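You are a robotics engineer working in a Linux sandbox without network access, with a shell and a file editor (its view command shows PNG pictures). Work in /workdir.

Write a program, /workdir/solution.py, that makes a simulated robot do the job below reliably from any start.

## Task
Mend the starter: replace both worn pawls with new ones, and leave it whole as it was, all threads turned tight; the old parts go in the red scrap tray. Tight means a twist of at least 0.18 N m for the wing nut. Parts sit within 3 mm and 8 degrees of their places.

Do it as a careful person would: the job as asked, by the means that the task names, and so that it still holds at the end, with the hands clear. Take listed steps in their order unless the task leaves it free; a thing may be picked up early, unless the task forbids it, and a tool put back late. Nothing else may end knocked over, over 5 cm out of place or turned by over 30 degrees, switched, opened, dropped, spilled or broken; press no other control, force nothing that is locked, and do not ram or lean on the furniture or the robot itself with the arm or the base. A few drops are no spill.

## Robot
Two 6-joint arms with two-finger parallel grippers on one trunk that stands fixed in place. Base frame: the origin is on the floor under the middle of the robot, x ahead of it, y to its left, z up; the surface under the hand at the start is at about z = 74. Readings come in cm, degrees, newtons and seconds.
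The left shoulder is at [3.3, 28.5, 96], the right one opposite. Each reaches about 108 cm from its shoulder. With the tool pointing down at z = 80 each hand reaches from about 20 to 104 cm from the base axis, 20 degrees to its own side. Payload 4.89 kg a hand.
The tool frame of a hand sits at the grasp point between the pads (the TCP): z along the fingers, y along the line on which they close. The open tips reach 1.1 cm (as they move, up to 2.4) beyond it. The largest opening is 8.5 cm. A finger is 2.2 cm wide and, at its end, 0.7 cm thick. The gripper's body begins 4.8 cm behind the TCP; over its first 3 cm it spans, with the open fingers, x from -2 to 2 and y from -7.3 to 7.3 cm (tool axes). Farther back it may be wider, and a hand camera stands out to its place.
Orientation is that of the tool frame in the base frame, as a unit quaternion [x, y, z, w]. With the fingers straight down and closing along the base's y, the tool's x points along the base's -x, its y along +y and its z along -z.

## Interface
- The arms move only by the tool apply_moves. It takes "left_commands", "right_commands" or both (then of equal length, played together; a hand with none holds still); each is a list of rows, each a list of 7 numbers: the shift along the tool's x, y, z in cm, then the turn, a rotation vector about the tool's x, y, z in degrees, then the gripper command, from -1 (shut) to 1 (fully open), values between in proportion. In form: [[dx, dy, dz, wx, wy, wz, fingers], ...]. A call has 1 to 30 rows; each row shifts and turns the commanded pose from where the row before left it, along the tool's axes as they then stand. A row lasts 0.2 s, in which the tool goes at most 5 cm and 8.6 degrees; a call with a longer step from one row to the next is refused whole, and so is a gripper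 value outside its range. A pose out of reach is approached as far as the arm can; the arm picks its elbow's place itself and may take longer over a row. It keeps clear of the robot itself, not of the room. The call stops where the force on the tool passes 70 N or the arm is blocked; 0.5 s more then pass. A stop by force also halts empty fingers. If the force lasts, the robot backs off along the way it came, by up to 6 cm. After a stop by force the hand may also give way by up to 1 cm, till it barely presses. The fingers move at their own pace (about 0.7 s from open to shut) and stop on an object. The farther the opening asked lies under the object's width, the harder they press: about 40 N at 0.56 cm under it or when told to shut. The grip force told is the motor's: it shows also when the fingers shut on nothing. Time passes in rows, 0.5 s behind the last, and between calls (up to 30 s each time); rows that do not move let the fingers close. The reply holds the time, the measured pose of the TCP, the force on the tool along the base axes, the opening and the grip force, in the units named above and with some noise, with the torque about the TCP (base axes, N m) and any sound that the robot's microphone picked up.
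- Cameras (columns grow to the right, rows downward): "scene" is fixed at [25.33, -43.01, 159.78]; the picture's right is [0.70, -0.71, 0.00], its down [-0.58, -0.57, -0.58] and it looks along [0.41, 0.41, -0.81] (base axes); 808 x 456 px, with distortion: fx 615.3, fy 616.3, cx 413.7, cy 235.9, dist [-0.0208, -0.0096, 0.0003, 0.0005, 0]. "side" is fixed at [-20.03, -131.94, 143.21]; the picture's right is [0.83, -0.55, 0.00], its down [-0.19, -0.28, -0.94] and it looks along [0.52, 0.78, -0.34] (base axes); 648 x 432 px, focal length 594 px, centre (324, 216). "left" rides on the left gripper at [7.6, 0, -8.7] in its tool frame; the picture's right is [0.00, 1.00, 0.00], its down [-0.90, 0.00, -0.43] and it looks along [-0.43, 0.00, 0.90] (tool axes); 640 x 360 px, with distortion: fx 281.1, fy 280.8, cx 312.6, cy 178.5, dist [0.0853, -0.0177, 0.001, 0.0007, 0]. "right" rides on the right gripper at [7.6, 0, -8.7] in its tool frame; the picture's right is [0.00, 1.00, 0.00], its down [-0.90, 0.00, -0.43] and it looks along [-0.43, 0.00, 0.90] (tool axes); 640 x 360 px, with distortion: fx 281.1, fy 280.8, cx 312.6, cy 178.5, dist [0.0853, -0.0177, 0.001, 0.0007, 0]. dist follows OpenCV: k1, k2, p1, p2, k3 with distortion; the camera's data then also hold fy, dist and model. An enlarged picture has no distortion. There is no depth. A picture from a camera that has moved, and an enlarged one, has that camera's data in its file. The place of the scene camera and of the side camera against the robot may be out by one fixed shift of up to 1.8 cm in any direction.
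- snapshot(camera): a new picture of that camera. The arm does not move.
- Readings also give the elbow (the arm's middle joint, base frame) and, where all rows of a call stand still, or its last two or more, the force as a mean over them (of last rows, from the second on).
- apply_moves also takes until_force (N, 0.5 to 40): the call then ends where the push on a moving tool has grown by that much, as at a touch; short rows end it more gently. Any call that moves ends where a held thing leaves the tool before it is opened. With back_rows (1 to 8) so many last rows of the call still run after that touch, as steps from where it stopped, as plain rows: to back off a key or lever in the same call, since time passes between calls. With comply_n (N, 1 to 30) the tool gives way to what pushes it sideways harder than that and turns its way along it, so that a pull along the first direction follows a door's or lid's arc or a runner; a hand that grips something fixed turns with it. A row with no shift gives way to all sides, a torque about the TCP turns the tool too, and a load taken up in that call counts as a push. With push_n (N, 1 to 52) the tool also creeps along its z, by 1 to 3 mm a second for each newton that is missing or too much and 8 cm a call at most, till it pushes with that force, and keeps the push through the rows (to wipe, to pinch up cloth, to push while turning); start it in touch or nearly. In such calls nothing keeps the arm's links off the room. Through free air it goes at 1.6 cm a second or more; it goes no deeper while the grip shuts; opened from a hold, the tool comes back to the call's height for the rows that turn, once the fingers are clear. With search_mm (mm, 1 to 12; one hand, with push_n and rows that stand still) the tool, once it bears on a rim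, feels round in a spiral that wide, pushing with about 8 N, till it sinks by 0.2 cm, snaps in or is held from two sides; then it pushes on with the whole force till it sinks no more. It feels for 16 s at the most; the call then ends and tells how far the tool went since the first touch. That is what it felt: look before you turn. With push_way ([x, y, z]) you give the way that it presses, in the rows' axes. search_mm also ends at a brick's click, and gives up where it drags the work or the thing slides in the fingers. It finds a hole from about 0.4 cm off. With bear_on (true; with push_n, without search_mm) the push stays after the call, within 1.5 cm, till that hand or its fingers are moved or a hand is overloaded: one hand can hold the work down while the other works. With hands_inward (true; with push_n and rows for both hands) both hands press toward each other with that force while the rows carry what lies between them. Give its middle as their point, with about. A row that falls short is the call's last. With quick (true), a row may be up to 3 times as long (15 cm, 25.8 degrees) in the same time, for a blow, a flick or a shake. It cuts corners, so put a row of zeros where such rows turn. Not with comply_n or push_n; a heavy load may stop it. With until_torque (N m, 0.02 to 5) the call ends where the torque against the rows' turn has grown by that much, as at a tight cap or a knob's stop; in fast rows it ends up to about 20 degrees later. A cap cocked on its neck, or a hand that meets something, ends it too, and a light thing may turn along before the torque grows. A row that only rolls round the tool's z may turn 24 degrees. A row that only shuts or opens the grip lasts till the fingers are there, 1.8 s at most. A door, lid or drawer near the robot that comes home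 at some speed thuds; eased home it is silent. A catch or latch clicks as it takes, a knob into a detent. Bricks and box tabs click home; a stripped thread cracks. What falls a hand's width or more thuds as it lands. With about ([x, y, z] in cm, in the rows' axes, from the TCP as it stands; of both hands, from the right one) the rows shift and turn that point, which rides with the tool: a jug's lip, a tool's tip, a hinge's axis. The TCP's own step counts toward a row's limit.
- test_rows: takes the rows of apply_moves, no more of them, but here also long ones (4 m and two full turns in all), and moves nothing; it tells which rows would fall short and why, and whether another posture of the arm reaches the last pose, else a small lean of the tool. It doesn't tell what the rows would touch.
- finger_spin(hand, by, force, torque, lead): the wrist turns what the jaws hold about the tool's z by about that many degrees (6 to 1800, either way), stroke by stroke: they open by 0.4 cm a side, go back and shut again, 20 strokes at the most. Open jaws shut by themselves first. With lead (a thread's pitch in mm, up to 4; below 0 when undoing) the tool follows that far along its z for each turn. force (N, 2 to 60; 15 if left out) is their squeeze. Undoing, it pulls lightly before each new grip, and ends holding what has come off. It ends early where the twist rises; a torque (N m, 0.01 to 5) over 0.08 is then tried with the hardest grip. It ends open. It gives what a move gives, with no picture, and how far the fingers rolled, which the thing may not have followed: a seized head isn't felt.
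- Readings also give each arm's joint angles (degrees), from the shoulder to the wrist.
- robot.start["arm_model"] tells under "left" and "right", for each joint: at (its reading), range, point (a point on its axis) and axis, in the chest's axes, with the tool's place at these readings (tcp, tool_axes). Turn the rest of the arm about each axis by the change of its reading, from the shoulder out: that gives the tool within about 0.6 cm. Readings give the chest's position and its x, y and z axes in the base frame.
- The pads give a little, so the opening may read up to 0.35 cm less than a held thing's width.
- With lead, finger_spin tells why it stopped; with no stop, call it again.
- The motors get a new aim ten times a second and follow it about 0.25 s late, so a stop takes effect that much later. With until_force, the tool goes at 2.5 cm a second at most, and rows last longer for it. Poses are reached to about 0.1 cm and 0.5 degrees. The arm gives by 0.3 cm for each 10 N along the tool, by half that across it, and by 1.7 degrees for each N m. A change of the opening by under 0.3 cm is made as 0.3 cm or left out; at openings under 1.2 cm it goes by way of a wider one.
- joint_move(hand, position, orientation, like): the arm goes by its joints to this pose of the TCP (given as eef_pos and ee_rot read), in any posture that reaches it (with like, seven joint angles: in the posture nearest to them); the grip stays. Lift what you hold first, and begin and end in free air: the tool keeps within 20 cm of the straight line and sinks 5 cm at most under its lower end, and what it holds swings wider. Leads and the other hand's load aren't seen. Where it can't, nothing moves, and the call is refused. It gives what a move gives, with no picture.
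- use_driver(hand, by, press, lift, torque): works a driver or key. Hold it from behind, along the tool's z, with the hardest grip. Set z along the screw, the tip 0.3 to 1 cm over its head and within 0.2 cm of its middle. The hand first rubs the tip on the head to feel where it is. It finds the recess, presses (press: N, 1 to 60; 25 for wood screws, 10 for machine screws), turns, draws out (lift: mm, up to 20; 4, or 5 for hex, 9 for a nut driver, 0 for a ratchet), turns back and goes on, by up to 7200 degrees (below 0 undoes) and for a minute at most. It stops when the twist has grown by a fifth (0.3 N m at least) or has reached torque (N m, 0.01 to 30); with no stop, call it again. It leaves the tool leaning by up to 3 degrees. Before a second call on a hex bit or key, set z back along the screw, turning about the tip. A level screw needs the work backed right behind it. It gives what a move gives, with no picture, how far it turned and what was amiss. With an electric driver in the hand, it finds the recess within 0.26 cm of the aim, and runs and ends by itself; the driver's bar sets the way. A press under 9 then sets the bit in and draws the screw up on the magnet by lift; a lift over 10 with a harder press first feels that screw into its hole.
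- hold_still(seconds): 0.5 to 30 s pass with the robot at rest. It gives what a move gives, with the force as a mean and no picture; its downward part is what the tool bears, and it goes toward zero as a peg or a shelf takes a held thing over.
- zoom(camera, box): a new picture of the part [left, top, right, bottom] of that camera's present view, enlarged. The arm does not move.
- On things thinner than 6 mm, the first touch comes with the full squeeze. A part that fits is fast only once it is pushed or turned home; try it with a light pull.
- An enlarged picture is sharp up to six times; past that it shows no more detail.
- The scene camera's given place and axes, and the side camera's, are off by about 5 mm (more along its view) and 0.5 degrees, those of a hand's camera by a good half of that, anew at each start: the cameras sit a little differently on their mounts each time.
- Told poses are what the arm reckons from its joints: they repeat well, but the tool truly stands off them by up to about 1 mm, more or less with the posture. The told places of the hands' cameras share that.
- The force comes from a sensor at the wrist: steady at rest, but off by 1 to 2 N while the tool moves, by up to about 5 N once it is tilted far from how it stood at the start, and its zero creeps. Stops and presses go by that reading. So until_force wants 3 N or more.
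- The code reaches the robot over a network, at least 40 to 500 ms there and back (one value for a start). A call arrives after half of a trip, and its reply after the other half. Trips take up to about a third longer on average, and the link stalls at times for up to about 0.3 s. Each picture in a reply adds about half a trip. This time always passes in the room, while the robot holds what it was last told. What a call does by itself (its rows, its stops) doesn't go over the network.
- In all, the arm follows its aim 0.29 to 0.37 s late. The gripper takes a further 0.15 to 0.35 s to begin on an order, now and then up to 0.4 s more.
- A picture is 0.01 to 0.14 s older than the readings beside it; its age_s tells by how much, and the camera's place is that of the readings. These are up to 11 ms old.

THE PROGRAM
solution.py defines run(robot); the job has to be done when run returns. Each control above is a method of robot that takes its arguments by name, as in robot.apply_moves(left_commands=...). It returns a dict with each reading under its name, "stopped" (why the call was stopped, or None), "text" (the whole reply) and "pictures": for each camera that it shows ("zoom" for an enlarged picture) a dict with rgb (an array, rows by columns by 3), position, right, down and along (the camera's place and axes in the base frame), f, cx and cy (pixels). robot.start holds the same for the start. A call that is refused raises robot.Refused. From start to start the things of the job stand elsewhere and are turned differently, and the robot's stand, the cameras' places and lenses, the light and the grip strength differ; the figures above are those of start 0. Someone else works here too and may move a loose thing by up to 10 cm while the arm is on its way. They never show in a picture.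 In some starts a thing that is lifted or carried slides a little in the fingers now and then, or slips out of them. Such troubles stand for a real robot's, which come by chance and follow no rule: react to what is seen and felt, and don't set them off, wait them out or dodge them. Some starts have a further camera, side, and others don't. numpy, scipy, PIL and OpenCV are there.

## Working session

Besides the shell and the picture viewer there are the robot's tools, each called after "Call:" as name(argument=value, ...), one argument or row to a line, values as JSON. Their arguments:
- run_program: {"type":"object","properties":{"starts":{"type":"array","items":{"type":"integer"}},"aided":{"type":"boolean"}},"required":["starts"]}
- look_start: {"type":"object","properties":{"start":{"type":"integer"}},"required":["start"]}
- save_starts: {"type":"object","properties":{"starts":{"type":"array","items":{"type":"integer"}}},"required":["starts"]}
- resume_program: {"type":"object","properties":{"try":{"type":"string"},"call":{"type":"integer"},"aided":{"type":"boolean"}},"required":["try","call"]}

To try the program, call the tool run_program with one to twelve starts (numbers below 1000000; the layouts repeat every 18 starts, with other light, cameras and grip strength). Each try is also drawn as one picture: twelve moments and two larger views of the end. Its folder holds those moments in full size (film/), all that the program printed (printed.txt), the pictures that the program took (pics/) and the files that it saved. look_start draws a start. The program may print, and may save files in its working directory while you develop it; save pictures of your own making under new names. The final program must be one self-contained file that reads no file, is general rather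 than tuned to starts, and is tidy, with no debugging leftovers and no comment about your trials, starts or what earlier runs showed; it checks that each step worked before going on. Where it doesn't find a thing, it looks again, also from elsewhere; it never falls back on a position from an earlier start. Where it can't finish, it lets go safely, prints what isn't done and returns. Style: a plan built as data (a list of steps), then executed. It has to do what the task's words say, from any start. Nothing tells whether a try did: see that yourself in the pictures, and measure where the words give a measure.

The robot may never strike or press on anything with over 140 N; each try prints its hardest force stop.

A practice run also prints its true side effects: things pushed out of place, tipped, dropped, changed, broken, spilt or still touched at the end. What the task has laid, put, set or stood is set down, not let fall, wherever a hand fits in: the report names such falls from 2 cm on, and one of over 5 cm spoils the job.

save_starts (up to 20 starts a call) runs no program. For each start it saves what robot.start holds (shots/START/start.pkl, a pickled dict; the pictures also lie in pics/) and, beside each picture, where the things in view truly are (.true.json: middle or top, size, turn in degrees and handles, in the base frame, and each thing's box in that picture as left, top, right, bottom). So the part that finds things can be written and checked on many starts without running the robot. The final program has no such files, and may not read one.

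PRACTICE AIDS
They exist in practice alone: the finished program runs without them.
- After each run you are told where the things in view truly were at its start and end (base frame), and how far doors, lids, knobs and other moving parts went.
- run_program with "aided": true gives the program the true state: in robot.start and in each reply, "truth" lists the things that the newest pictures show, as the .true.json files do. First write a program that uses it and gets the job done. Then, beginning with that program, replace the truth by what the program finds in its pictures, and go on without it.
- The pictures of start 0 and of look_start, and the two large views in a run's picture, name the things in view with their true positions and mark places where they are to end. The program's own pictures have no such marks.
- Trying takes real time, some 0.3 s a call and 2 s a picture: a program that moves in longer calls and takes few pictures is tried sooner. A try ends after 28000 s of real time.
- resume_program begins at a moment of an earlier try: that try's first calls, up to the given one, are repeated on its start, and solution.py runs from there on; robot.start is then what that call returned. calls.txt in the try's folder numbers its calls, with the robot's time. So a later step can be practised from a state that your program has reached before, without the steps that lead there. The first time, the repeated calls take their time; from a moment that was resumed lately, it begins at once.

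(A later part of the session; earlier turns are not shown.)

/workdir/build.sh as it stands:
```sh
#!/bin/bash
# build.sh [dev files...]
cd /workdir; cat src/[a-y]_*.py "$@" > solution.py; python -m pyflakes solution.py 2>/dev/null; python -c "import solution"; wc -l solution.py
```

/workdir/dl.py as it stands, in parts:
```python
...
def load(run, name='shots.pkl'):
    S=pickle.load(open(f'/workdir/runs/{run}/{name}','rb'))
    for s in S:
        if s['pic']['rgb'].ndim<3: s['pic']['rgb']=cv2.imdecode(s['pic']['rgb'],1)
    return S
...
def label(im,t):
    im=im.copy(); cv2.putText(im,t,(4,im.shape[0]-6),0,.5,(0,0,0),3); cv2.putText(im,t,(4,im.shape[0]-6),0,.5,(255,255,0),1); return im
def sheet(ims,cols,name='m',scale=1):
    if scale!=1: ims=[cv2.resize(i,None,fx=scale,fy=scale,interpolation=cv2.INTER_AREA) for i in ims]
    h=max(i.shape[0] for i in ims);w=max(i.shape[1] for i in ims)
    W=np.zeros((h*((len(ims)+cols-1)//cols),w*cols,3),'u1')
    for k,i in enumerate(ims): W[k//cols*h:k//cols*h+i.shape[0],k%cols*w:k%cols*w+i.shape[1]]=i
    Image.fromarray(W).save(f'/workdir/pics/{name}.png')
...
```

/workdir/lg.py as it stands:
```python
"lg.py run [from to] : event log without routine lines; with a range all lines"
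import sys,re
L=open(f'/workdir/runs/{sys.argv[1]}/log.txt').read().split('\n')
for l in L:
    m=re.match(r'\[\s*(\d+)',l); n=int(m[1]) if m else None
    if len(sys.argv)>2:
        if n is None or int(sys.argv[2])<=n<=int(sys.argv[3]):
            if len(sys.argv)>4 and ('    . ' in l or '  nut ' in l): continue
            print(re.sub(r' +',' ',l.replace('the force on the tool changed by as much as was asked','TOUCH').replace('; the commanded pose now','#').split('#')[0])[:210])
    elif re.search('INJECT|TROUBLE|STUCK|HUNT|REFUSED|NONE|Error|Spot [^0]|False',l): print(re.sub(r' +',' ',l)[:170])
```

View /workdir/runs/022_start54/film.png

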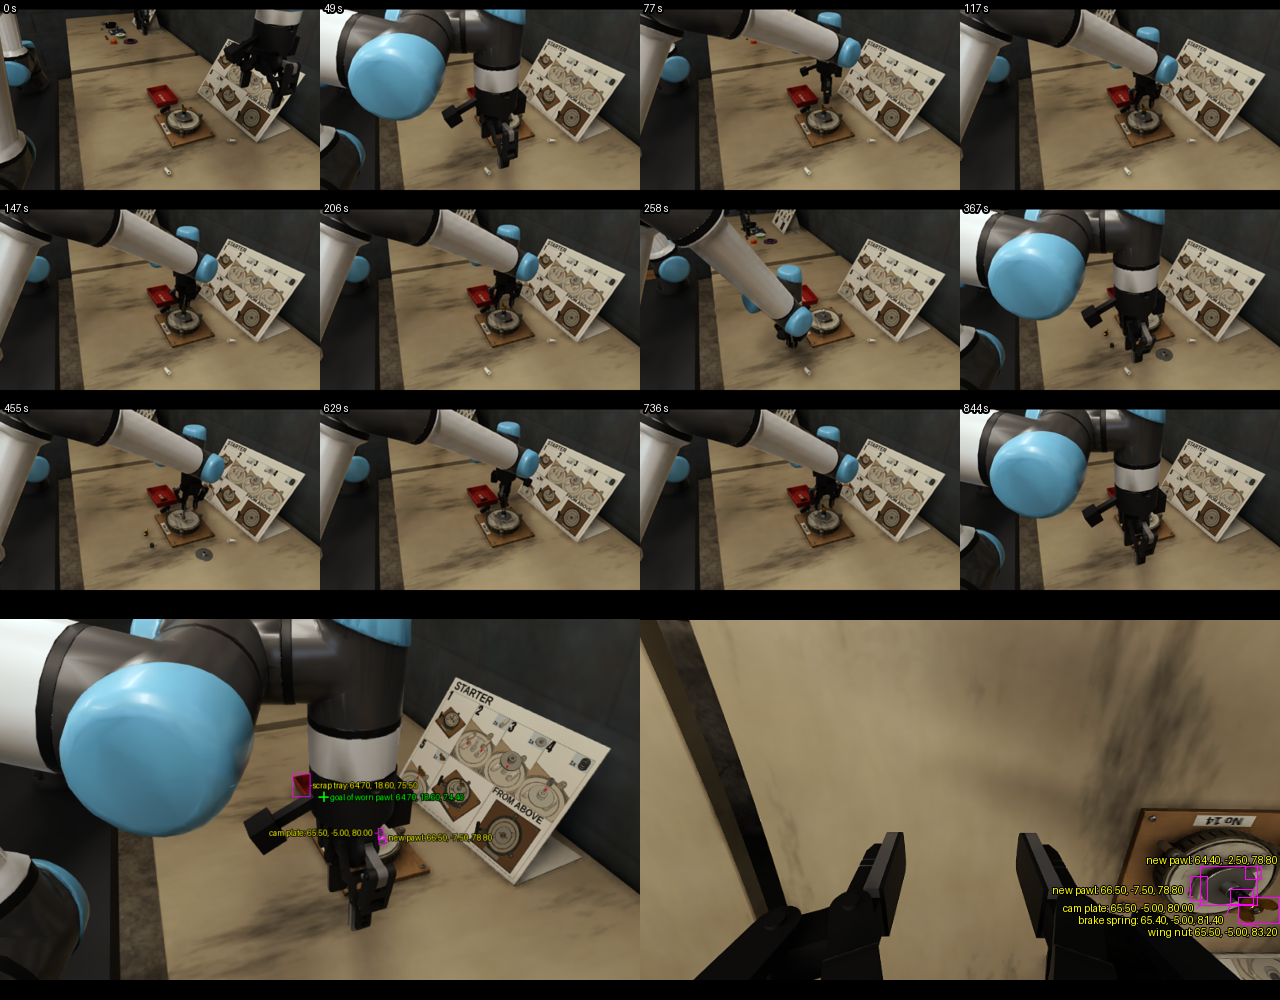

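```bash
cd /workdir; for s in 44 59 43; do echo == $s; grep -E "Mz -?0\.(4|5|6|7)" runs/022_start$s/log.txt | sed -e 's/  */ /g' | cut -c1-200 | head -5; done; n=$(grep -E "Mz -?0\.7" runs/022_start44/log.txt | head -1 | sed -E 's/^\[ *([0-9]+).*/\1/'); python lg.py 022_start44 $((n-8)) $((n+14))
```

```text
== 44
[319 618] . r 9 [88.6, -28.54, 77.74] q7 54.8 w 1.49 F [-5.1, -0.6, 3.9] Mz -0.74 
[320 619] . r 1 [88.52, -28.5, 77.54] q7 54.9 w 1.49 F [-3.6, -0.7, 3.8] Mz -0.52 
[321 622] . r 14 {'until_force': 4} [88.54, -28.48, 76.4] q7 54.8 w 1.49 F [-3.6, -0.8, 5.2] Mz -0.56 ["stopped in row 11 (right hand): the force on the tool changed by as much as was asked; the comma
[322 624] . r 2 [88.54, -28.49, 76.4] q7 54.9 w 2.6 F [-3.7, -1.0, 4.3] Mz -0.56 
[323 625] . r 4 [88.52, -28.5, 80.1] q7 54.9 w 2.6 F [-4.2, -1.2, 3.3] Mz -0.64 
== 59
[291 582] . l 10 [73.64, -8.36, 77.61] q7 -122.4 w 3.2 F [-0.2, 3.4, 1.9] Mz -0.46 
[292 583] . l 1 [73.66, -8.36, 77.37] q7 -122.5 w 3.2 F [-0.1, 3.2, 2.1] Mz -0.44 
[293 586] . l 14 {'until_force': 4} [73.68, -8.41, 75.96] q7 -122.4 w 3.2 F [-0.4, 3.9, 3.8] Mz -0.54 ["stopped in row 13 (left hand): the force on the tool changed by as much as was asked; the comman
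[294 588] . l 2 [73.67, -8.41, 75.96] q7 -122.4 w 4.46 F [-0.8, 3.5, 2.4] Mz -0.51 
[295 590] . l 4 [73.71, -8.38, 79.95] q7 -122.5 w 4.46 F [-0.5, 3.3, 1.9] Mz -0.48 
== 43
[416 899] . r 3 [85.42, -9.95, 84.99] q7 86.4 w 1.6 F [1.2, -0.6, -0.5] Mz 0.42 
[418 902] . r 3 [85.42, -9.95, 84.99] q7 88.3 w 1.6 F [1.0, -0.3, -0.6] Mz 0.51 
[312 600] . r 11 [88.54, -25.53, 81.31] q7 -40.3 w 2.6 F [-0.6, -0.1, 0.1] Mz -0.01 
[313 600] identify brake spring 2 at [ 88.5 -25.7 74.7] 0.64 [ 88.55 -25.55 74.76] yaw -111 tilt 90 | true [88.5, -25.6, 74.8] yaw -7.0 tilt 90 err [ 0.05 0.05 -0.04]
[313 600] identify brake spring 1 at [ 88.5 -25.7 74.7] 0.69 [ 88.48 -25.58 74.75] yaw -91 tilt 90 | true [88.5, -25.6, 74.8] yaw -7.0 tilt 90 err [-0.02 0.02 -0.05]
[313 600] identify brake spring 1 at [ 88.5 -25.7 74.7] 0.72 [ 88.34 -25.81 75.42] yaw 9 tilt 38 | true [88.5, -25.6, 74.8] yaw -7.0 tilt 90 err [-0.16 -0.21 0.62]
[313 600] CHOOSE right Spot 65 w 1.5 2.6 tool [ 88.62 -25.05 76.68] [-97.35 -0. ] held [-0.5 -0. 1.91] True
[314 610] . r 19 [88.66, -25.02, 80.34] q7 99.5 w 2.6 F [-1.1, -0.1, 0.3] Mz -0.02 
[315 612] . r 8 {'until_force': 8} [88.66, -25.03, 76.7] q7 99.3 w 2.6 F [-1.0, -0.4, 0.8] Mz 0.01 
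[316 613] . r 2 [88.66, -25.03, 76.71] q7 99.3 w 1.49 F [-1.0, -0.6, 1.0] Mz 0.01 
[317 615] . r 3 {'until_force': 15} [88.64, -25.0, 77.09] q7 99.3 w 1.49 F [-0.9, -1.2, 0.5] Mz 0.0 
[318 616] . r 2 {'until_force': 15} [88.67, -25.0, 78.16] q7 99.3 w 1.49 F [-1.3, -0.5, 0.1] Mz -0.02 
[319 618] . r 9 [88.6, -28.54, 77.74] q7 54.8 w 1.49 F [-5.1, -0.6, 3.9] Mz -0.74 
[320 619] . r 1 [88.52, -28.5, 77.54] q7 54.9 w 1.49 F [-3.6, -0.7, 3.8] Mz -0.52 
[321 622] . r 14 {'until_force': 4} [88.54, -28.48, 76.4] q7 54.8 w 1.49 F [-3.6, -0.8, 5.2] Mz -0.56 ["stopped in row 11 (right hand): TOUCH
[321 622] lowered 0.24
[322 624] . r 2 [88.54, -28.49, 76.4] q7 54.9 w 2.6 F [-3.7, -1.0, 4.3] Mz -0.56 
[323 625] . r 4 [88.52, -28.5, 80.1] q7 54.9 w 2.6 F [-4.2, -1.2, 3.3] Mz -0.64 
[324 628] . r 11 [88.45, -26.96, 81.66] q7 39.7 w 2.6 F [-1.9, -0.8, 0.9] Mz 0.0 
[326 631] . r 11 [88.46, -26.95, 81.7] q7 -40.2 w 2.6 F [-1.0, -0.1, 0.2] Mz -0.02 
[327 631] identify brake spring 2 at [ 88.5 -27. 75.1] 0.93 [ 88.44 -27.74 74.81] yaw 0 tilt 0 | true [88.4, -27.7, 74.8] yaw 14.0 tilt 180 err [ 0.04 -0.04 0.01]
[327 631] CHOOSE right Seat w 1.5 2.6 tool [ 88.44 -27.74 76.72] [ 0.4 -0. ] held [0. 0. 1.91] True
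[328 634] . r 6 [88.39, -27.73, 80.31] q7 0.1 w 2.6 F [-0.7, -0.3, 0.6] Mz -0.02 
[329 637] . r 8 {'until_force': 8} [88.43, -27.74, 76.72] q7 0.0 w 2.6 F [-0.9, -0.7, 0.7] Mz -0.01 
[330 638] . r 2 [88.43, -27.74, 76.72] q7 0.0 w 1.52 F [-1.1, -0.4, 0.8] Mz -0.01 
[331 640] . r 3 {'until_force': 15} [88.44, -27.72, 77.1] q7 0.0 w 1.52 F [-1.7, -0.4, 0.2] Mz -0.01 
[332 641] . r 2 {'until_force': 15} [88.42, -27.72, 78.09] q7 0.0 w 1.52 F [-0.9, -1.8, 0.6] Mz -0.01 
[333 645] . r 17 [80.42, -10.05, 86.81] q7 -30.1 w 1.52 F [-0.5, -1.0, 0.9] Mz -0.01 
[333 645] held was [0. 0. 1.91] yaw 180 tilt 180
```

```bash
cd /workdir; python lg.py 022_start43 403 427 | cut -c1-190; grep -l -i -E "crack|sound|thud" runs/022_*/log.txt; grep -h -i -o -E "(crack|thud)[^]]*" runs/02*/log.txt runs/01[5-8]*/log.txt | sort | uniq -c
```

```text
[403 876] . r 2 [85.47, -10.01, 85.08] q7 109.8 w 5.2 F [0.4, 1.1, -0.5] Mz 0.03 
[404 878] . r 8 [85.44, -10.01, 85.09] q7 -69.9 w 5.2 F [0.6, 0.0, -0.5] Mz 0.04 
[405 878] nut 0.9 [ 85.45 -10.01 83.29] yaw 83 tilt 0 | true [85.5, -10.0, 83.3] yaw -96.0 tilt 0 err [-0.05 -0.01 -0.01]
[406 879] . r 1 {'until_force': 10} [85.36, -10.0, 85.02] q7 -69.8 w 5.2 F [0.5, -0.1, -0.6] Mz 0.04 
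[407 881] . r 2 [85.46, -10.0, 85.04] q7 -70.1 w 1.47 F [3.5, 0.7, -0.1] Mz 0.05 
[408 887] . r 23 {'until_torque': 0.22} [85.41, -9.93, 84.99] q7 79.8 w 1.6 F [1.0, 1.5, -0.5] Mz -0.08 ['stopped in row 21 (right hand): the torque grew by the amount asked; the commanded p
[409 888] . r 3 [85.41, -9.93, 84.99] q7 79.2 w 1.6 F [1.0, -0.1, 0.1] Mz -0.02 
[410 890] . r 3 [85.41, -9.92, 84.99] q7 80.9 w 1.6 F [0.7, 0.2, -0.4] Mz 0.15 
[411 891] . r 3 [85.41, -9.92, 84.99] q7 81.0 w 1.6 F [0.7, 0.1, -0.7] Mz 0.1 
[412 893] . r 3 [85.42, -9.94, 84.99] q7 83.1 w 1.6 F [0.9, 0.1, -0.2] Mz 0.21 
[413 894] . r 3 [85.42, -9.94, 84.99] q7 83.2 w 1.6 F [1.5, -0.6, -0.5] Mz 0.16 
[414 896] . r 3 [85.42, -9.95, 84.99] q7 84.7 w 1.6 F [1.3, -0.2, -0.2] Mz 0.34 
[415 897] . r 3 [85.42, -9.95, 84.99] q7 84.9 w 1.6 F [0.3, -0.3, 0.7] Mz 0.23 
[416 899] . r 3 [85.42, -9.95, 84.99] q7 86.4 w 1.6 F [1.2, -0.6, -0.5] Mz 0.42 
[417 900] . r 3 [85.42, -9.95, 84.99] q7 86.7 w 1.6 F [1.7, -1.0, -0.5] Mz 0.23 
[418 902] . r 3 [85.42, -9.95, 84.99] q7 88.3 w 1.6 F [1.0, -0.3, -0.6] Mz 0.51 
[419 903] . r 3 [85.42, -9.95, 84.99] q7 88.6 w 1.6 F [-0.3, -0.1, 0.3] Mz 0.37 
[420 905] . r 2 [85.42, -9.95, 84.99] q7 89.2 w 5.25 F [0.4, -0.1, -0.7] Mz 0.04 
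[421 907] . r 4 [85.41, -9.95, 88.24] q7 89.2 w 5.25 F [0.4, 0.3, -1.2] Mz 0.02 
[422 909] . r 7 [85.47, -9.95, 89.72] q7 40.5 w 5.25 F [0.5, 0.6, -1.0] Mz 0.02 
[424 912] . r 11 [85.47, -9.96, 89.74] q7 -39.9 w 5.25 F [1.0, 0.4, 0.0] Mz 0.02 
[425 912] nut 0.9 [85.43 -9.98 83.28] yaw 133 tilt 0 | true [85.5, -10.0, 83.2] yaw 133.0 tilt 0 err [-0.07 0.02 0.08]
[425 912] identify wing nut 2 at [ 85.4 -10. 83.2] 0.9 [85.43 -9.98 83.28] yaw 133 tilt 0 | true [85.5, -10.0, 83.2] yaw 133.0 tilt 0 err [-0.07 0.02 0.08]
[425 912] ===== draw the hands back
[426 918] . r 22 [44.72, -41.71, 102.93] q7 -19.5 w 5.25 F [1.2, 0.7, -0.6] Mz 0.02 
[427 920] . l 1 [45.01, 41.93, 103.12] q7 -19.8 w 4.48 F [1.0, -0.2, 0.6] Mz 0.0 

      1 thud'
      1 thud, thud, thud'
```

```bash
cd /workdir; python - <<'EOF'
import glob,pickle,numpy as np
out=[]
for d in sorted(glob.glob('runs/01[4578]_*')+glob.glob('runs/022_*')):
    try: st,calls=pickle.load(open(d+'/calls.pkl','rb'))
    except Exception: continue
    C=[(kw,rep) for nm,kw,rep in calls if nm=='apply_moves' and not isinstance(rep,str)]
    k=max([i for i,(kw,rep) in enumerate(C) if 'until_torque' in kw and 'push_n' not in kw],default=None)
    if k is None: continue
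    side='left' if 'left_commands' in C[k][0] else 'right'
    j=k
    while C[j][0][side+'_commands'][0][6]==-1: j+=1
    i=k
    while C[i][0][side+'_commands'][0][6]==-1: i-=1
    m=lambda n:C[n][1][side+'_moment'][2]
    out.append((d[5:],m(i),m(j),m(j-1),max(m(n) for n in range(k,j))))
A=np.array([o[1:] for o in out]); print(len(A)); print('zero before',A[:,0].min(),A[:,0].max(),'after',A[:,1].min(),A[:,1].max())
print('rest-zero',np.sort(A[:,2]-A[:,1])[:8].round(2),'peak-zero',np.sort(A[:,3]-A[:,1])[[0,1,2,3,-3,-2,-1]].round(2))
EOF
```

```text
50
zero before -0.03 0.04 after -0.03 0.04
rest-zero [0.2  0.22 0.22 0.22 0.23 0.23 0.23 0.23] peak-zero [0.29 0.29 0.32 0.34 0.47 0.49 0.5 ]
```

```bash
cd /workdir; ./build.sh; python -m pyflakes solution.py; echo pyflakes $?; grep -n -i -E "truth|pickle|open\(|dev\b|inject|start [0-9]|trial" solution.py; awk 'length>120' solution.py | wc -l; python - <<'EOF'
import re,ast
s=open('/workdir/solution.py').read(); t=ast.parse(s)
names=[n.name for n in ast.walk(t) if isinstance(n,(ast.FunctionDef,ast.ClassDef))]+[n.id for n in ast.walk(t) if isinstance(n,ast.Name) and isinstance(n.ctx,ast.Store) and n.id.isupper() and len(n.id)>1]
print([n for n in set(names) if len(re.findall(r'\b'+n+r'\b',s))<2])
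EOF
md5sum solution.py; cp solution.py final_v1.py
```

```text
1606 solution.py
pyflakes 1
0
[]
daac1939382403a18c646780d4f0bcf2  solution.py
python3.13: No module named pyflakes
```

Call:
run_program(
  starts=[1000,1001,1002,1003,1004,1005,1006,1007,1008,1009,1010,1011],
)

```text
start 1000: the program ran to its end; ended at 838 s after 433 calls; force stops 0; side effects: none; picture: runs/023_start1000/film.png
truly, at the start (base frame, cm): new pawl middle [79.9, -1.8, 74.5], turned 100.0 degrees; new pawl middle [65.7, -8.8, 74.5], turned -21.0 degrees; cam plate middle [75.5, 10.0, 80.0], turned -90.0 degrees; brake spring middle [75.5, 10.0, 81.4], turned -90.0 degrees; wing nut middle [75.5, 10.0, 83.2], turned -90.0 degrees; worn pawl middle [76.5, 7.5, 78.8], turned -90.0 degrees; worn pawl middle [74.5, 12.5, 78.8], turned 90.0 degrees; red scrap tray top [73.8, 31.5, 74.4], turned -118.0 degrees; scrap tray middle [73.8, 31.5, 75.5], turned -118.0 degrees
truly, at the end (base frame, cm): new pawl middle [74.5, 12.5, 78.8], turned 91.0 degrees; new pawl middle [76.5, 7.5, 78.8], turned -90.0 degrees; cam plate middle [75.5, 10.0, 80.0], turned -29.0 degrees; brake spring middle [75.5, 10.0, 81.4], turned -26.0 degrees; wing nut middle [75.5, 10.0, 83.2], turned 105.0 degrees; worn pawl middle [72.4, 28.9, 74.9], turned 56.0 degrees; worn pawl middle [75.3, 34.1, 74.9], turned -121.0 degrees; red scrap tray top [73.8, 31.5, 74.4], turned -118.0 degrees; scrap tray middle [73.8, 31.5, 75.5], turned -118.0 degrees
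Done: new pawls fitted, worn pawls in the tray, wing nut tight.

start 1001: the program ran to its end; ended at 879 s after 430 calls; force stops 0; side effects: none; picture: runs/023_start1001/film.png
truly, at the start (base frame, cm): new pawl middle [89.0, -19.2, 74.5], turned 147.0 degrees; new pawl middle [74.7, -12.8, 74.5], turned -14.0 degrees; cam plate middle [85.5, -5.0, 80.0], turned -90.0 degrees; brake spring middle [85.5, -5.0, 81.4], turned -90.0 degrees; wing nut middle [85.5, -5.0, 83.2], turned -90.0 degrees; worn pawl middle [86.5, -7.5, 78.8], turned -90.0 degrees; worn pawl middle [84.5, -2.5, 78.8], turned 90.0 degrees; red scrap tray top [87.7, 15.6, 74.4], turned -108.0 degrees
truly, at the end (base frame, cm): new pawl middle [84.5, -2.5, 78.8], turned 89.0 degrees; new pawl middle [86.5, -7.5, 78.8], turned -90.0 degrees; cam plate middle [85.5, -5.0, 80.0], turned -23.0 degrees; brake spring middle [85.5, -5.0, 81.4], turned -34.0 degrees; wing nut middle [85.5, -5.0, 83.2], turned 137.0 degrees; worn pawl middle [87.5, 14.5, 74.9], turned -147.0 degrees; worn pawl middle [89.1, 18.7, 74.9], turned 37.0 degrees; red scrap tray top [87.7, 15.6, 74.4], turned -108.0 degrees
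Done: new pawls fitted, worn pawls in the tray, wing nut tight.

start 1002: the program ran to its end; ended at 865 s after 423 calls; force stops 0; side effects: none; picture: runs/023_start1002/film.png
truly, at the start (base frame, cm): new pawl middle [57.2, -15.8, 74.5], turned 53.0 degrees; new pawl middle [59.0, -32.8, 74.5], turned -112.0 degrees; cam plate middle [65.5, 0.0, 80.0], turned -90.0 degrees; brake spring middle [65.5, 0.0, 81.4], turned -90.0 degrees; wing nut middle [65.5, 0.0, 83.2], turned -90.0 degrees; worn pawl middle [66.5, -2.5, 78.8], turned -90.0 degrees; worn pawl middle [64.5, 2.5, 78.8], turned 90.0 degrees; red scrap tray top [59.2, 25.5, 74.4], turned -63.0 degrees; scrap tray middle [59.2, 25.5, 75.5], turned -63.0 degrees
truly, at the end (base frame, cm): new pawl middle [66.5, -2.4, 78.8], turned -90.0 degrees; new pawl middle [64.5, 2.5, 78.8], turned 90.0 degrees; cam plate middle [65.5, 0.0, 80.0], turned -35.0 degrees; brake spring middle [65.6, 0.0, 81.4], turned -39.0 degrees; wing nut middle [65.5, 0.0, 83.2], turned 145.0 degrees; worn pawl middle [60.6, 22.8, 74.9], turned -41.0 degrees; worn pawl middle [57.8, 28.1, 74.9], turned 145.0 degrees; red scrap tray top [59.2, 25.5, 74.4], turned -63.0 degrees; scrap tray middle [59.2, 25.5, 75.5], turned -63.0 degrees
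Done: new pawls fitted, worn pawls in the tray, wing nut tight.

start 1003: the program ran to its end; ended at 873 s after 397 calls; force stops 0; side effects: none; picture: runs/023_start1003/film.png
truly, at the start (base frame, cm): new pawl middle [64.5, -4.7, 74.5], turned 140.0 degrees; new pawl middle [52.6, -3.8, 74.5], turned 19.0 degrees; cam plate middle [65.5, 10.0, 80.0], turned -90.0 degrees; brake spring middle [65.5, 10.0, 81.4], turned -90.0 degrees; wing nut middle [65.5, 10.0, 83.2], turned -90.0 degrees; worn pawl middle [66.5, 7.5, 78.8], turned -90.0 degrees; worn pawl middle [64.5, 12.5, 78.8], turned 90.0 degrees; red scrap tray top [59.8, 38.1, 74.4], turned -78.0 degrees; scrap tray middle [59.8, 38.1, 75.5], turned -78.0 degrees
truly, at the end (base frame, cm): new pawl middle [64.4, 12.5, 78.8], turned 90.0 degrees; new pawl middle [66.5, 7.6, 78.8], turned -89.0 degrees; cam plate middle [65.5, 9.9, 80.0], turned -31.0 degrees; brake spring middle [65.4, 10.0, 81.4], turned -36.0 degrees; wing nut middle [65.5, 10.0, 83.2], turned 103.0 degrees; worn pawl middle [60.4, 35.2, 74.9], turned -28.0 degrees; worn pawl middle [59.2, 41.1, 74.9], turned -111.0 degrees; red scrap tray top [59.8, 38.1, 74.4], turned -78.0 degrees; scrap tray middle [59.8, 38.1, 75.5], turned -78.0 degrees
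Done: new pawls fitted, worn pawls in the tray, wing nut tight.

start 1004: the program ran to its end; ended at 929 s after 439 calls; force stops 0; side effects: none; picture: runs/023_start1004/film.png
truly, at the start (base frame, cm): new pawl middle [53.9, 4.8, 74.5], turned -113.0 degrees; new pawl middle [60.3, -4.6, 74.5], turned 95.0 degrees; cam plate middle [65.5, 10.0, 80.0], turned -90.0 degrees; brake spring middle [65.5, 10.0, 81.4], turned -90.0 degrees; wing nut middle [65.5, 10.0, 83.2], turned -90.0 degrees; worn pawl middle [66.5, 7.5, 78.8], turned -90.0 degrees; worn pawl middle [64.5, 12.5, 78.8], turned 90.0 degrees; red scrap tray top [62.3, 41.8, 74.4], turned -97.0 degrees; scrap tray middle [62.3, 41.8, 75.5], turned -97.0 degrees
truly, at the end (base frame, cm): new pawl middle [66.6, 7.5, 78.8], turned -90.0 degrees; new pawl middle [64.5, 12.5, 78.8], turned 90.0 degrees; cam plate middle [65.5, 10.0, 80.0], turned -32.0 degrees; brake spring middle [65.6, 10.0, 81.4], turned -33.0 degrees; wing nut middle [65.5, 10.0, 83.2], turned 100.0 degrees; worn pawl middle [61.8, 38.7, 74.9], turned 62.0 degrees; worn pawl middle [62.7, 44.8, 74.9], turned -110.0 degrees; red scrap tray top [62.3, 41.8, 74.4], turned -97.0 degrees; scrap tray middle [62.3, 41.8, 75.5], turned -97.0 degrees
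Done: new pawls fitted, worn pawls in the tray, wing nut tight.

start 1005: the program ran to its end; ended at 938 s after 437 calls; force stops 0; side effects: none; picture: runs/023_start1005/film.png
truly, at the start (base frame, cm): new pawl middle [76.1, 1.2, 74.5], turned -8.0 degrees; new pawl middle [55.7, -14.2, 74.5], turned -121.0 degrees; cam plate middle [65.5, 10.0, 80.0], turned -90.0 degrees; brake spring middle [65.5, 10.0, 81.4], turned -90.0 degrees; wing nut middle [65.5, 10.0, 83.2], turned -90.0 degrees; worn pawl middle [66.5, 7.5, 78.8], turned -90.0 degrees; worn pawl middle [64.5, 12.5, 78.8], turned 90.0 degrees; red scrap tray top [70.6, 36.7, 74.4], turned -73.0 degrees; scrap tray middle [70.6, 36.7, 75.5], turned -73.0 degrees
truly, at the end (base frame, cm): new pawl middle [66.6, 7.6, 78.8], turned -89.0 degrees; new pawl middle [64.5, 12.4, 78.8], turned 90.0 degrees; cam plate middle [65.5, 10.0, 80.0], turned -32.0 degrees; brake spring middle [65.4, 10.0, 81.4], turned -33.0 degrees; wing nut middle [65.5, 10.0, 83.2], turned 104.0 degrees; worn pawl middle [71.5, 33.8, 74.9], turned -30.0 degrees; worn pawl middle [69.8, 39.5, 74.9], turned 155.0 degrees; red scrap tray top [70.6, 36.7, 74.4], turned -74.0 degrees; scrap tray middle [70.6, 36.7, 75.5], turned -74.0 degrees
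fit the second new pawl: the fingers did not get hold of it
Done: new pawls fitted, worn pawls in the tray, wing nut tight.

start 1006: the program ran to its end; ended at 806 s after 393 calls; force stops 0; side effects: none; picture: runs/023_start1006/film.png
truly, at the start (base frame, cm): new pawl middle [61.8, -2.2, 74.5], turned -29.0 degrees; new pawl middle [62.2, -15.3, 74.5], turned 88.0 degrees; cam plate middle [75.5, 5.0, 80.0], turned -90.0 degrees; brake spring middle [75.5, 5.0, 81.4], turned -90.0 degrees; wing nut middle [75.5, 5.0, 83.2], turned -90.0 degrees; worn pawl middle [76.5, 2.5, 78.8], turned -90.0 degrees; worn pawl middle [74.5, 7.5, 78.8], turned 90.0 degrees; red scrap tray top [75.8, 25.2, 74.4], turned -111.0 degrees
truly, at the end (base frame, cm): new pawl middle [76.5, 2.5, 78.8], turned -90.0 degrees; new pawl middle [74.5, 7.4, 78.8], turned 91.0 degrees; cam plate middle [75.5, 5.0, 80.0], turned -33.0 degrees; brake spring middle [75.5, 4.9, 81.4], turned -39.0 degrees; wing nut middle [75.5, 5.0, 83.2], turned 106.0 degrees; worn pawl middle [74.7, 22.4, 74.9], turned 50.0 degrees; worn pawl middle [76.9, 27.9, 74.9], turned -125.0 degrees; red scrap tray top [75.8, 25.2, 74.4], turned -111.0 degrees; scrap tray middle [75.8, 25.2, 75.5], turned -111.0 degrees
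Done: new pawls fitted, worn pawls in the tray, wing nut tight.

start 1007: the program ran to its end; ended at 832 s after 420 calls; force stops 0; side effects: none; picture: runs/023_start1007/film.png
truly, at the start (base frame, cm): new pawl middle [65.9, -13.3, 74.5], turned -130.0 degrees; new pawl middle [82.5, -18.3, 74.5], turned -158.0 degrees; cam plate middle [75.5, 5.0, 80.0], turned -90.0 degrees; brake spring middle [75.5, 5.0, 81.4], turned -90.0 degrees; wing nut middle [75.5, 5.0, 83.2], turned -90.0 degrees; worn pawl middle [76.5, 2.5, 78.8], turned -90.0 degrees; worn pawl middle [74.5, 7.5, 78.8], turned 90.0 degrees; red scrap tray top [73.5, 33.3, 74.4], turned -110.0 degrees; scrap tray middle [73.5, 33.3, 75.5], turned -110.0 degrees
truly, at the end (base frame, cm): new pawl middle [76.5, 2.5, 78.8], turned -90.0 degrees; new pawl middle [74.5, 7.5, 78.8], turned 90.0 degrees; cam plate middle [75.5, 4.9, 80.0], turned -32.0 degrees; brake spring middle [75.6, 4.9, 81.4], turned -31.0 degrees; wing nut middle [75.5, 5.0, 83.2], turned 103.0 degrees; worn pawl middle [72.5, 30.4, 74.9], turned 56.0 degrees; worn pawl middle [74.7, 36.3, 74.9], turned -121.0 degrees; red scrap tray top [73.5, 33.3, 74.4], turned -110.0 degrees; scrap tray middle [73.5, 33.3, 75.5], turned -110.0 degrees
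Done: new pawls fitted, worn pawls in the tray, wing nut tight.

start 1008: the program ran to its end; ended at 779 s after 393 calls; force stops 0; side effects: none; picture: runs/023_start1008/film.png
truly, at the start (base frame, cm): new pawl middle [50.3, -25.5, 74.5], turned 15.0 degrees; new pawl middle [79.0, -20.4, 74.5], turned -110.0 degrees; cam plate middle [65.5, -5.0, 80.0], turned -90.0 degrees; brake spring middle [65.5, -5.0, 81.4], turned -90.0 degrees; wing nut middle [65.5, -5.0, 83.2], turned -90.0 degrees; worn pawl middle [66.5, -7.5, 78.8], turned -90.0 degrees; worn pawl middle [64.5, -2.5, 78.8], turned 90.0 degrees; red scrap tray top [64.7, 18.6, 74.4], turned -88.0 degrees; scrap tray middle [64.7, 18.6, 75.5], turned -88.0 degrees
truly, at the end (base frame, cm): new pawl middle [66.5, -7.5, 78.8], turned -89.0 degrees; new pawl middle [64.5, -2.5, 78.8], turned 91.0 degrees; cam plate middle [65.5, -5.0, 80.0], turned -21.0 degrees; brake spring middle [65.5, -5.0, 81.4], turned -31.0 degrees; wing nut middle [65.5, -5.0, 83.2], turned 143.0 degrees; worn pawl middle [64.8, 15.5, 74.9], turned -47.0 degrees; worn pawl middle [64.7, 21.5, 74.9], turned 138.0 degrees; red scrap tray top [64.7, 18.6, 74.4], turned -88.0 degrees; scrap tray middle [64.7, 18.6, 75.5], turned -88.0 degrees
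Done: new pawls fitted, worn pawls in the tray, wing nut tight.

start 1009: the program ran to its end; ended at 896 s after 416 calls; force stops 0; side effects: none; picture: runs/023_start1009/film.png
truly, at the start (base frame, cm): new pawl middle [68.9, -10.2, 74.5], turned 27.0 degrees; new pawl middle [65.1, -23.5, 74.5], turned 157.0 degrees; cam plate middle [80.5, 0.0, 80.0], turned -90.0 degrees; brake spring middle [80.5, 0.0, 81.4], turned -90.0 degrees; wing nut middle [80.5, 0.0, 83.2], turned -90.0 degrees; worn pawl middle [81.5, -2.5, 78.8], turned -90.0 degrees; worn pawl middle [79.5, 2.5, 78.8], turned 90.0 degrees; red scrap tray top [78.8, 31.8, 74.4], turned -102.0 degrees; scrap tray middle [78.8, 31.8, 75.5], turned -102.0 degrees
truly, at the end (base frame, cm): new pawl middle [79.5, 2.5, 78.8], turned 90.0 degrees; new pawl middle [81.5, -2.5, 78.8], turned -89.0 degrees; cam plate middle [80.5, 0.0, 80.0], turned -39.0 degrees; brake spring middle [80.4, 0.0, 81.4], turned -25.0 degrees; wing nut middle [80.5, 0.0, 83.2], turned 140.0 degrees; worn pawl middle [79.4, 34.6, 74.9], turned -120.0 degrees; red scrap tray top [78.8, 31.8, 74.4], turned -102.0 degrees
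Done: new pawls fitted, worn pawls in the tray, wing nut tight.

start 1010: the program ran to its end; ended at 935 s after 420 calls; force stops 0; side effects: none; picture: runs/023_start1010/film.png
truly, at the start (base frame, cm): new pawl middle [51.1, -19.3, 74.5], turned -18.0 degrees; new pawl middle [76.1, -26.3, 74.5], turned 112.0 degrees; cam plate middle [75.5, -5.0, 80.0], turned -90.0 degrees; brake spring middle [75.5, -5.0, 81.4], turned -90.0 degrees; wing nut middle [75.5, -5.0, 83.2], turned -90.0 degrees; worn pawl middle [76.5, -7.5, 78.8], turned -90.0 degrees; worn pawl middle [74.5, -2.5, 78.8], turned 90.0 degrees; red scrap tray top [81.7, 22.7, 74.4], turned -115.0 degrees; scrap tray middle [81.7, 22.7, 75.5], turned -115.0 degrees
truly, at the end (base frame, cm): new pawl middle [74.4, -2.5, 78.8], turned 90.0 degrees; new pawl middle [76.5, -7.5, 78.8], turned -90.0 degrees; cam plate middle [75.5, -5.0, 80.0], turned -43.0 degrees; brake spring middle [75.5, -5.0, 81.4], turned -26.0 degrees; wing nut middle [75.5, -5.0, 83.2], turned 138.0 degrees; worn pawl middle [80.3, 19.9, 74.9], turned 49.0 degrees; worn pawl middle [82.9, 25.2, 74.9], turned -127.0 degrees; red scrap tray top [81.7, 22.7, 74.4], turned -115.0 degrees
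Done: new pawls fitted, worn pawls in the tray, wing nut tight.

start 1011: the program ran to its end; ended at 868 s after 405 calls; force stops 0; side effects: none; picture: runs/023_start1011/film.png
truly, at the start (base frame, cm): new pawl middle [69.5, -7.2, 74.5], turned -44.0 degrees; new pawl middle [85.1, -6.8, 74.5], turned 54.0 degrees; cam plate middle [75.5, 10.0, 80.0], turned -90.0 degrees; brake spring middle [75.5, 10.0, 81.4], turned -90.0 degrees; wing nut middle [75.5, 10.0, 83.2], turned -90.0 degrees; worn pawl middle [76.5, 7.5, 78.8], turned -90.0 degrees; worn pawl middle [74.5, 12.5, 78.8], turned 90.0 degrees; red scrap tray top [69.4, 38.2, 74.4], turned -69.0 degrees; scrap tray middle [69.4, 38.2, 75.5], turned -69.0 degrees
truly, at the end (base frame, cm): new pawl middle [76.5, 7.5, 78.8], turned -90.0 degrees; new pawl middle [74.4, 12.5, 78.8], turned 90.0 degrees; cam plate middle [75.5, 10.0, 80.0], turned -98.0 degrees; brake spring middle [75.5, 10.0, 81.4], turned -36.0 degrees; wing nut middle [75.5, 10.0, 83.2], turned 108.0 degrees; worn pawl middle [70.3, 35.4, 74.9], turned -29.0 degrees; worn pawl middle [68.4, 40.9, 74.9], turned 157.0 degrees; red scrap tray top [69.4, 38.2, 74.4], turned -69.0 degrees; scrap tray middle [69.4, 38.2, 75.5], turned -69.0 degrees
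Done: new pawls fitted, worn pawls in the tray, wing nut tight.
```

```bash
cd /workdir; ls runs/023_start1009 runs/023_start1009/film; ls runs/023_start1009/pics | wc -l; head -5 runs/023_start1009/calls.txt | cut -c1-200; tail -22 runs/023_start1009/calls.txt | cut -c1-200; cat runs/023_start1009/pics/$(ls runs/023_start1009/pics | grep json | tail -1) | head -c 600
```

```text
runs/023_start1009:
calls.txt
film
film.png
pics
printed.txt
solution.py

runs/023_start1009/film:
00_0s.png
01_50s.png
02_78s.png
03_114s.png
04_166s.png
05_210s.png
06_293s.png
07_367s.png
08_508s.png
09_699s.png
10_777s.png
11_896s.png
204
1 1.6 s apply_moves
2 1.9 s zoom
3 2.3 s zoom
4 4.2 s apply_moves
5 4.5 s zoom
395 859.3 s apply_moves
396 860.8 s apply_moves
397 862.3 s apply_moves
398 863.7 s apply_moves
399 865.2 s apply_moves
400 866.7 s apply_moves
401 868.2 s apply_moves
402 869.7 s apply_moves
403 871.1 s apply_moves
404 872.6 s apply_moves
405 874.1 s apply_moves
406 875.6 s apply_moves
407 877.1 s apply_moves
408 878.6 s apply_moves
409 880.6 s apply_moves
410 882.5 s apply_moves
411 884.7 s apply_moves
412 885.0 s zoom
413 888.4 s apply_moves
414 888.6 s zoom
415 894.6 s apply_moves
416 895.9 s apply_moves
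{"position": [76.75, -6.73, 98.21], "right": [-0.8688, 0.4953, 0.0061], "down": [0.4495, 0.7832, 0.4297], "along": [0.2081, 0.376, -0.9029], "f": 895.3, "cx": 321.9, "cy": 161.8, "age_s": 0.038}
```

View /workdir/runs/023_start1009/film.png

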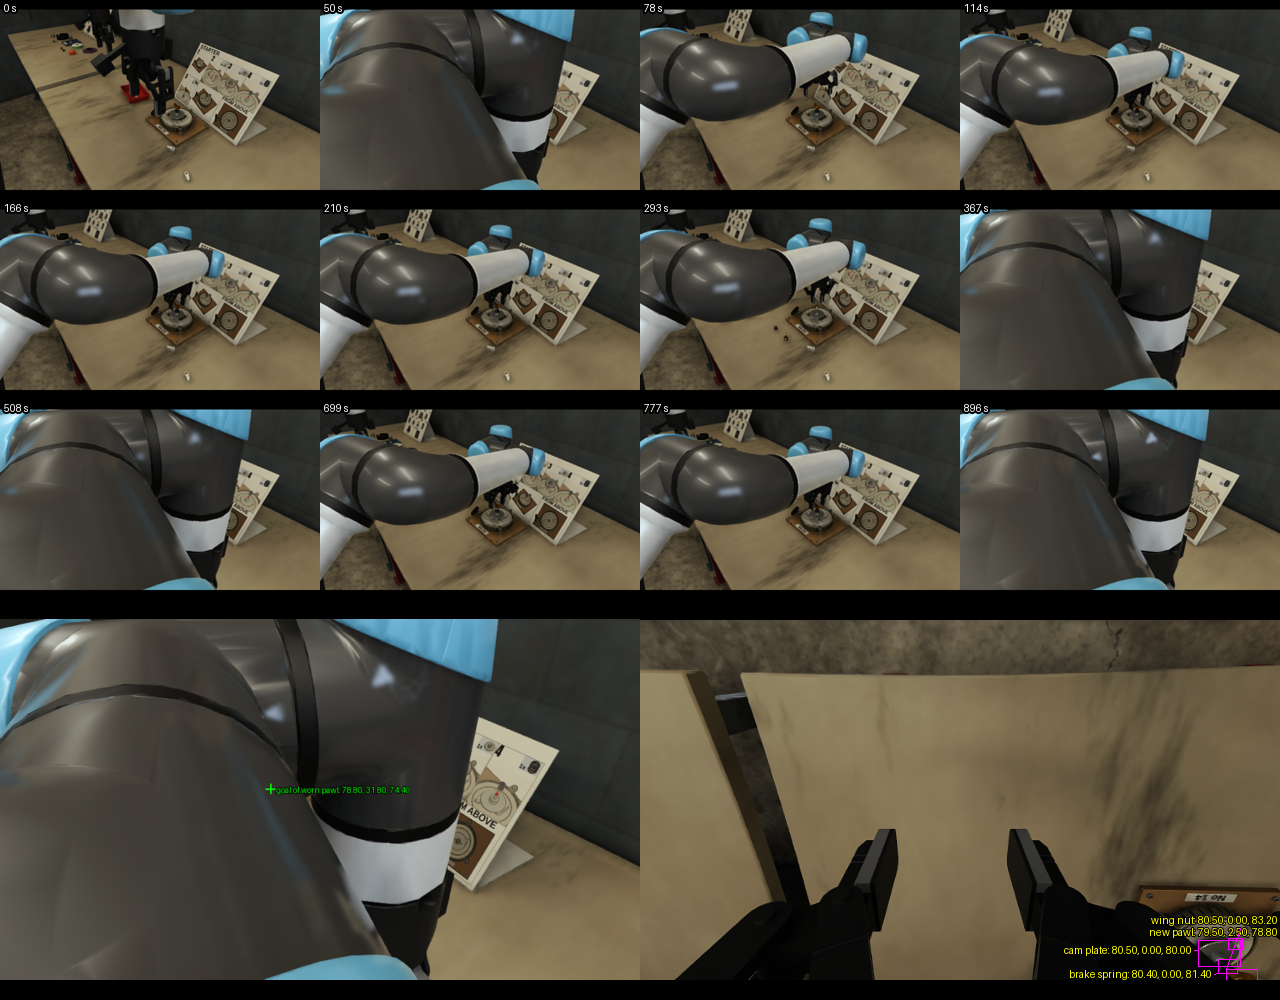

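```bash
cd /workdir; cat > t29.py <<'EOF'
import sys,glob,json,numpy as np
from dl import *
def pics(run):
    F=sorted(glob.glob(f'runs/{run}/pics/*_zoom.png'),key=lambda f:int(f.split('/')[-1].split('_')[0]))
    Z=[l.split() for l in open(f'runs/{run}/calls.txt') if l.strip().endswith('zoom')]
    return [(f,int(z[0]),float(z[1]),json.load(open(f[:-4]+'.json'))) for f,z in zip(F,Z)]
def aim(j,z=74.5):
    p=np.array(j['position']);d=np.array(j['along'])+np.array(j['right'])*(320-j['cx'])/j['f']+np.array(j['down'])*(180-j['cy'])/j['f']; return p+d*(z-p[2])/d[2]
def near(run,pt,r): return [q for q in pics(run) if norm(aim(q[3])[:2]-pt)<r]
def im(q,run): return label(np.array(Image.open(q[0]).convert('RGB')),f'{run} call {q[1]} {q[2]:.0f}s aim {aim(q[3])[:2].round(1)}')
if __name__=='__main__':
    a=near('023_start1009',(78.8,31.8),7)[-4:]
    b=[q for q in pics('023_start1005') if q[2]>330 and aim(q[3])[1]<3 and q[2]<620]
    print([(q[1],q[2],aim(q[3])[:2].round(1).tolist()) for q in b])
    sheet([im(q,'1009') for q in a]+[im(q,'1005') for q in b[:12]],4,scale=0.6)
EOF
python t29.py
```

```text
[(166, 340.6, [66.2, -7.5]), (168, 344.3, [66.0, -7.8]), (213, 446.9, [76.3, 1.3]), (215, 450.6, [76.1, 1.1]), (233, 487.2, [55.9, -14.2]), (235, 490.9, [55.7, -14.3]), (242, 507.9, [55.9, -14.3]), (244, 511.6, [55.7, -14.4]), (247, 527.4, [62.5, -13.4]), (248, 528.1, [49.0, -19.8]), (250, 531.0, [48.8, -20.1]), (252, 534.7, [48.9, -19.9]), (276, 594.6, [66.0, -7.6]), (278, 598.4, [66.2, -7.5])]
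```

View /workdir/pics/m.png

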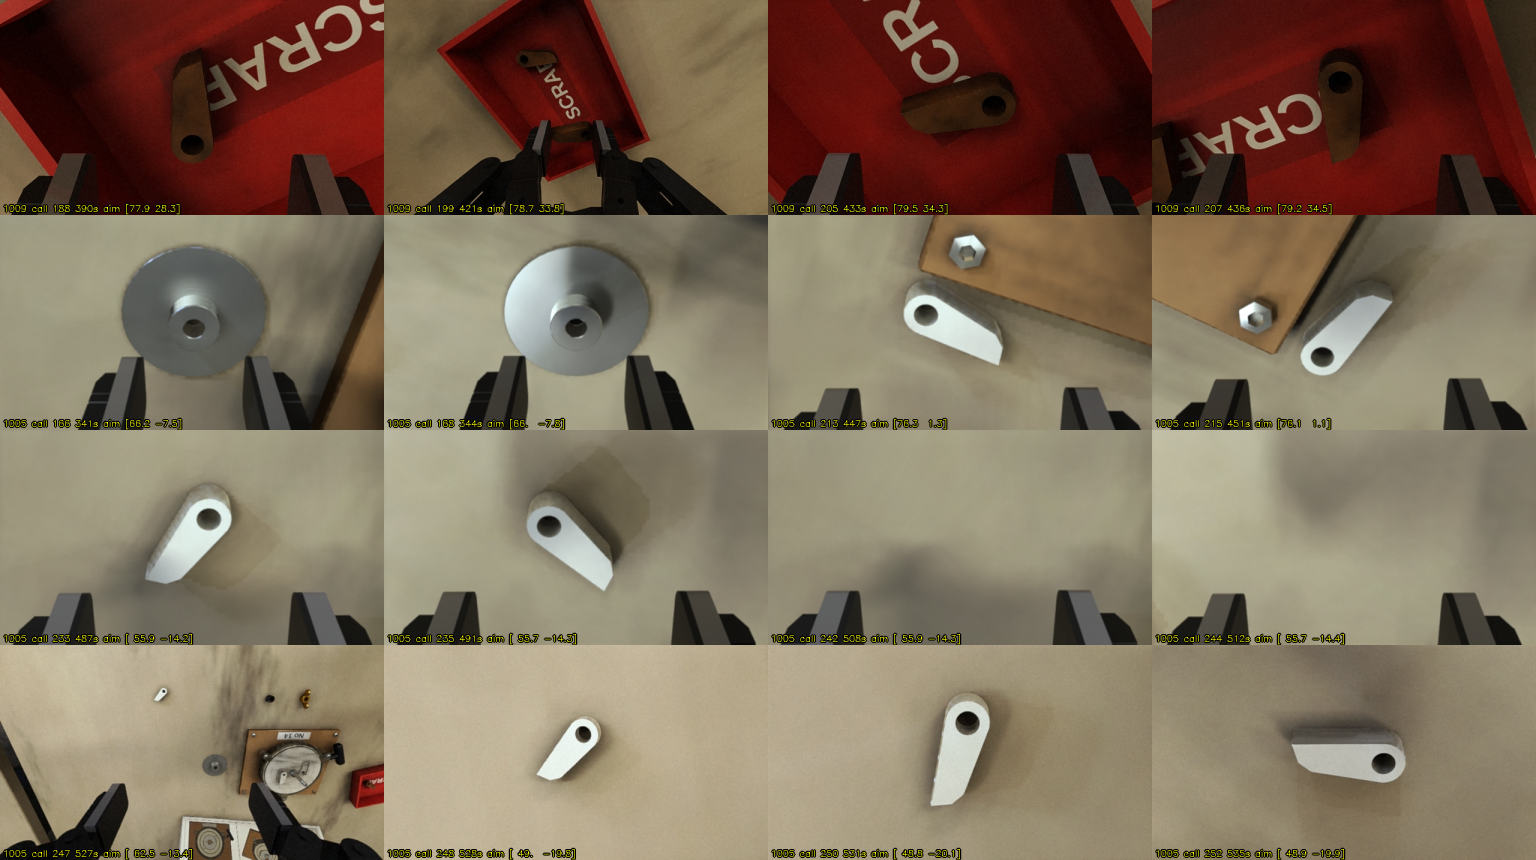

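```bash
cd /workdir; python - <<'EOF'
import ast,re,builtins,symtable
s=open('solution.py').read(); t=ast.parse(s)
used={n.id for n in ast.walk(t) if isinstance(n,ast.Name) and isinstance(n.ctx,ast.Load)}
print('unused imports',[a.asname or a.name for n in t.body if isinstance(n,(ast.Import,ast.ImportFrom)) for a in n.names if (a.asname or a.name) not in used])
for f in ast.walk(t):
    if isinstance(f,ast.FunctionDef):
        st={n.id for n in ast.walk(f) if isinstance(n,ast.Name) and isinstance(n.ctx,ast.Store)}|{a.arg for a in f.args.args}
        ld={n.id for n in ast.walk(f) if isinstance(n,ast.Name) and isinstance(n.ctx,ast.Load)}
        if st-ld-{'_','self','cls'}: print('unused in',f.name,st-ld-{'_','self','cls'})
top=symtable.symtable(s,'s','exec'); G={x.get_name() for x in top.get_symbols() if x.is_assigned() or x.is_imported() or x.is_namespace()}|set(dir(builtins))
def walk(tb):
    for x in tb.get_symbols():
        if x.is_global() and x.is_referenced() and x.get_name() not in G: print('undefined',tb.get_name(),x.get_name())
    for c in tb.get_children(): walk(c)
walk(top)
attrs=[n for n in ast.walk(t) if isinstance(n,ast.Attribute)]
print('attributes only written',{a.attr for a in attrs if isinstance(a.ctx,ast.Store)}-{a.attr for a in attrs if isinstance(a.ctx,ast.Load)})
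EOF
md5sum solution.py final_v1.py
```

```text
unused imports []
unused in admits {'grasp'}
unused in target {'grasp', 'ground'}
attributes only written set()
daac1939382403a18c646780d4f0bcf2  solution.py
daac1939382403a18c646780d4f0bcf2  final_v1.py
```

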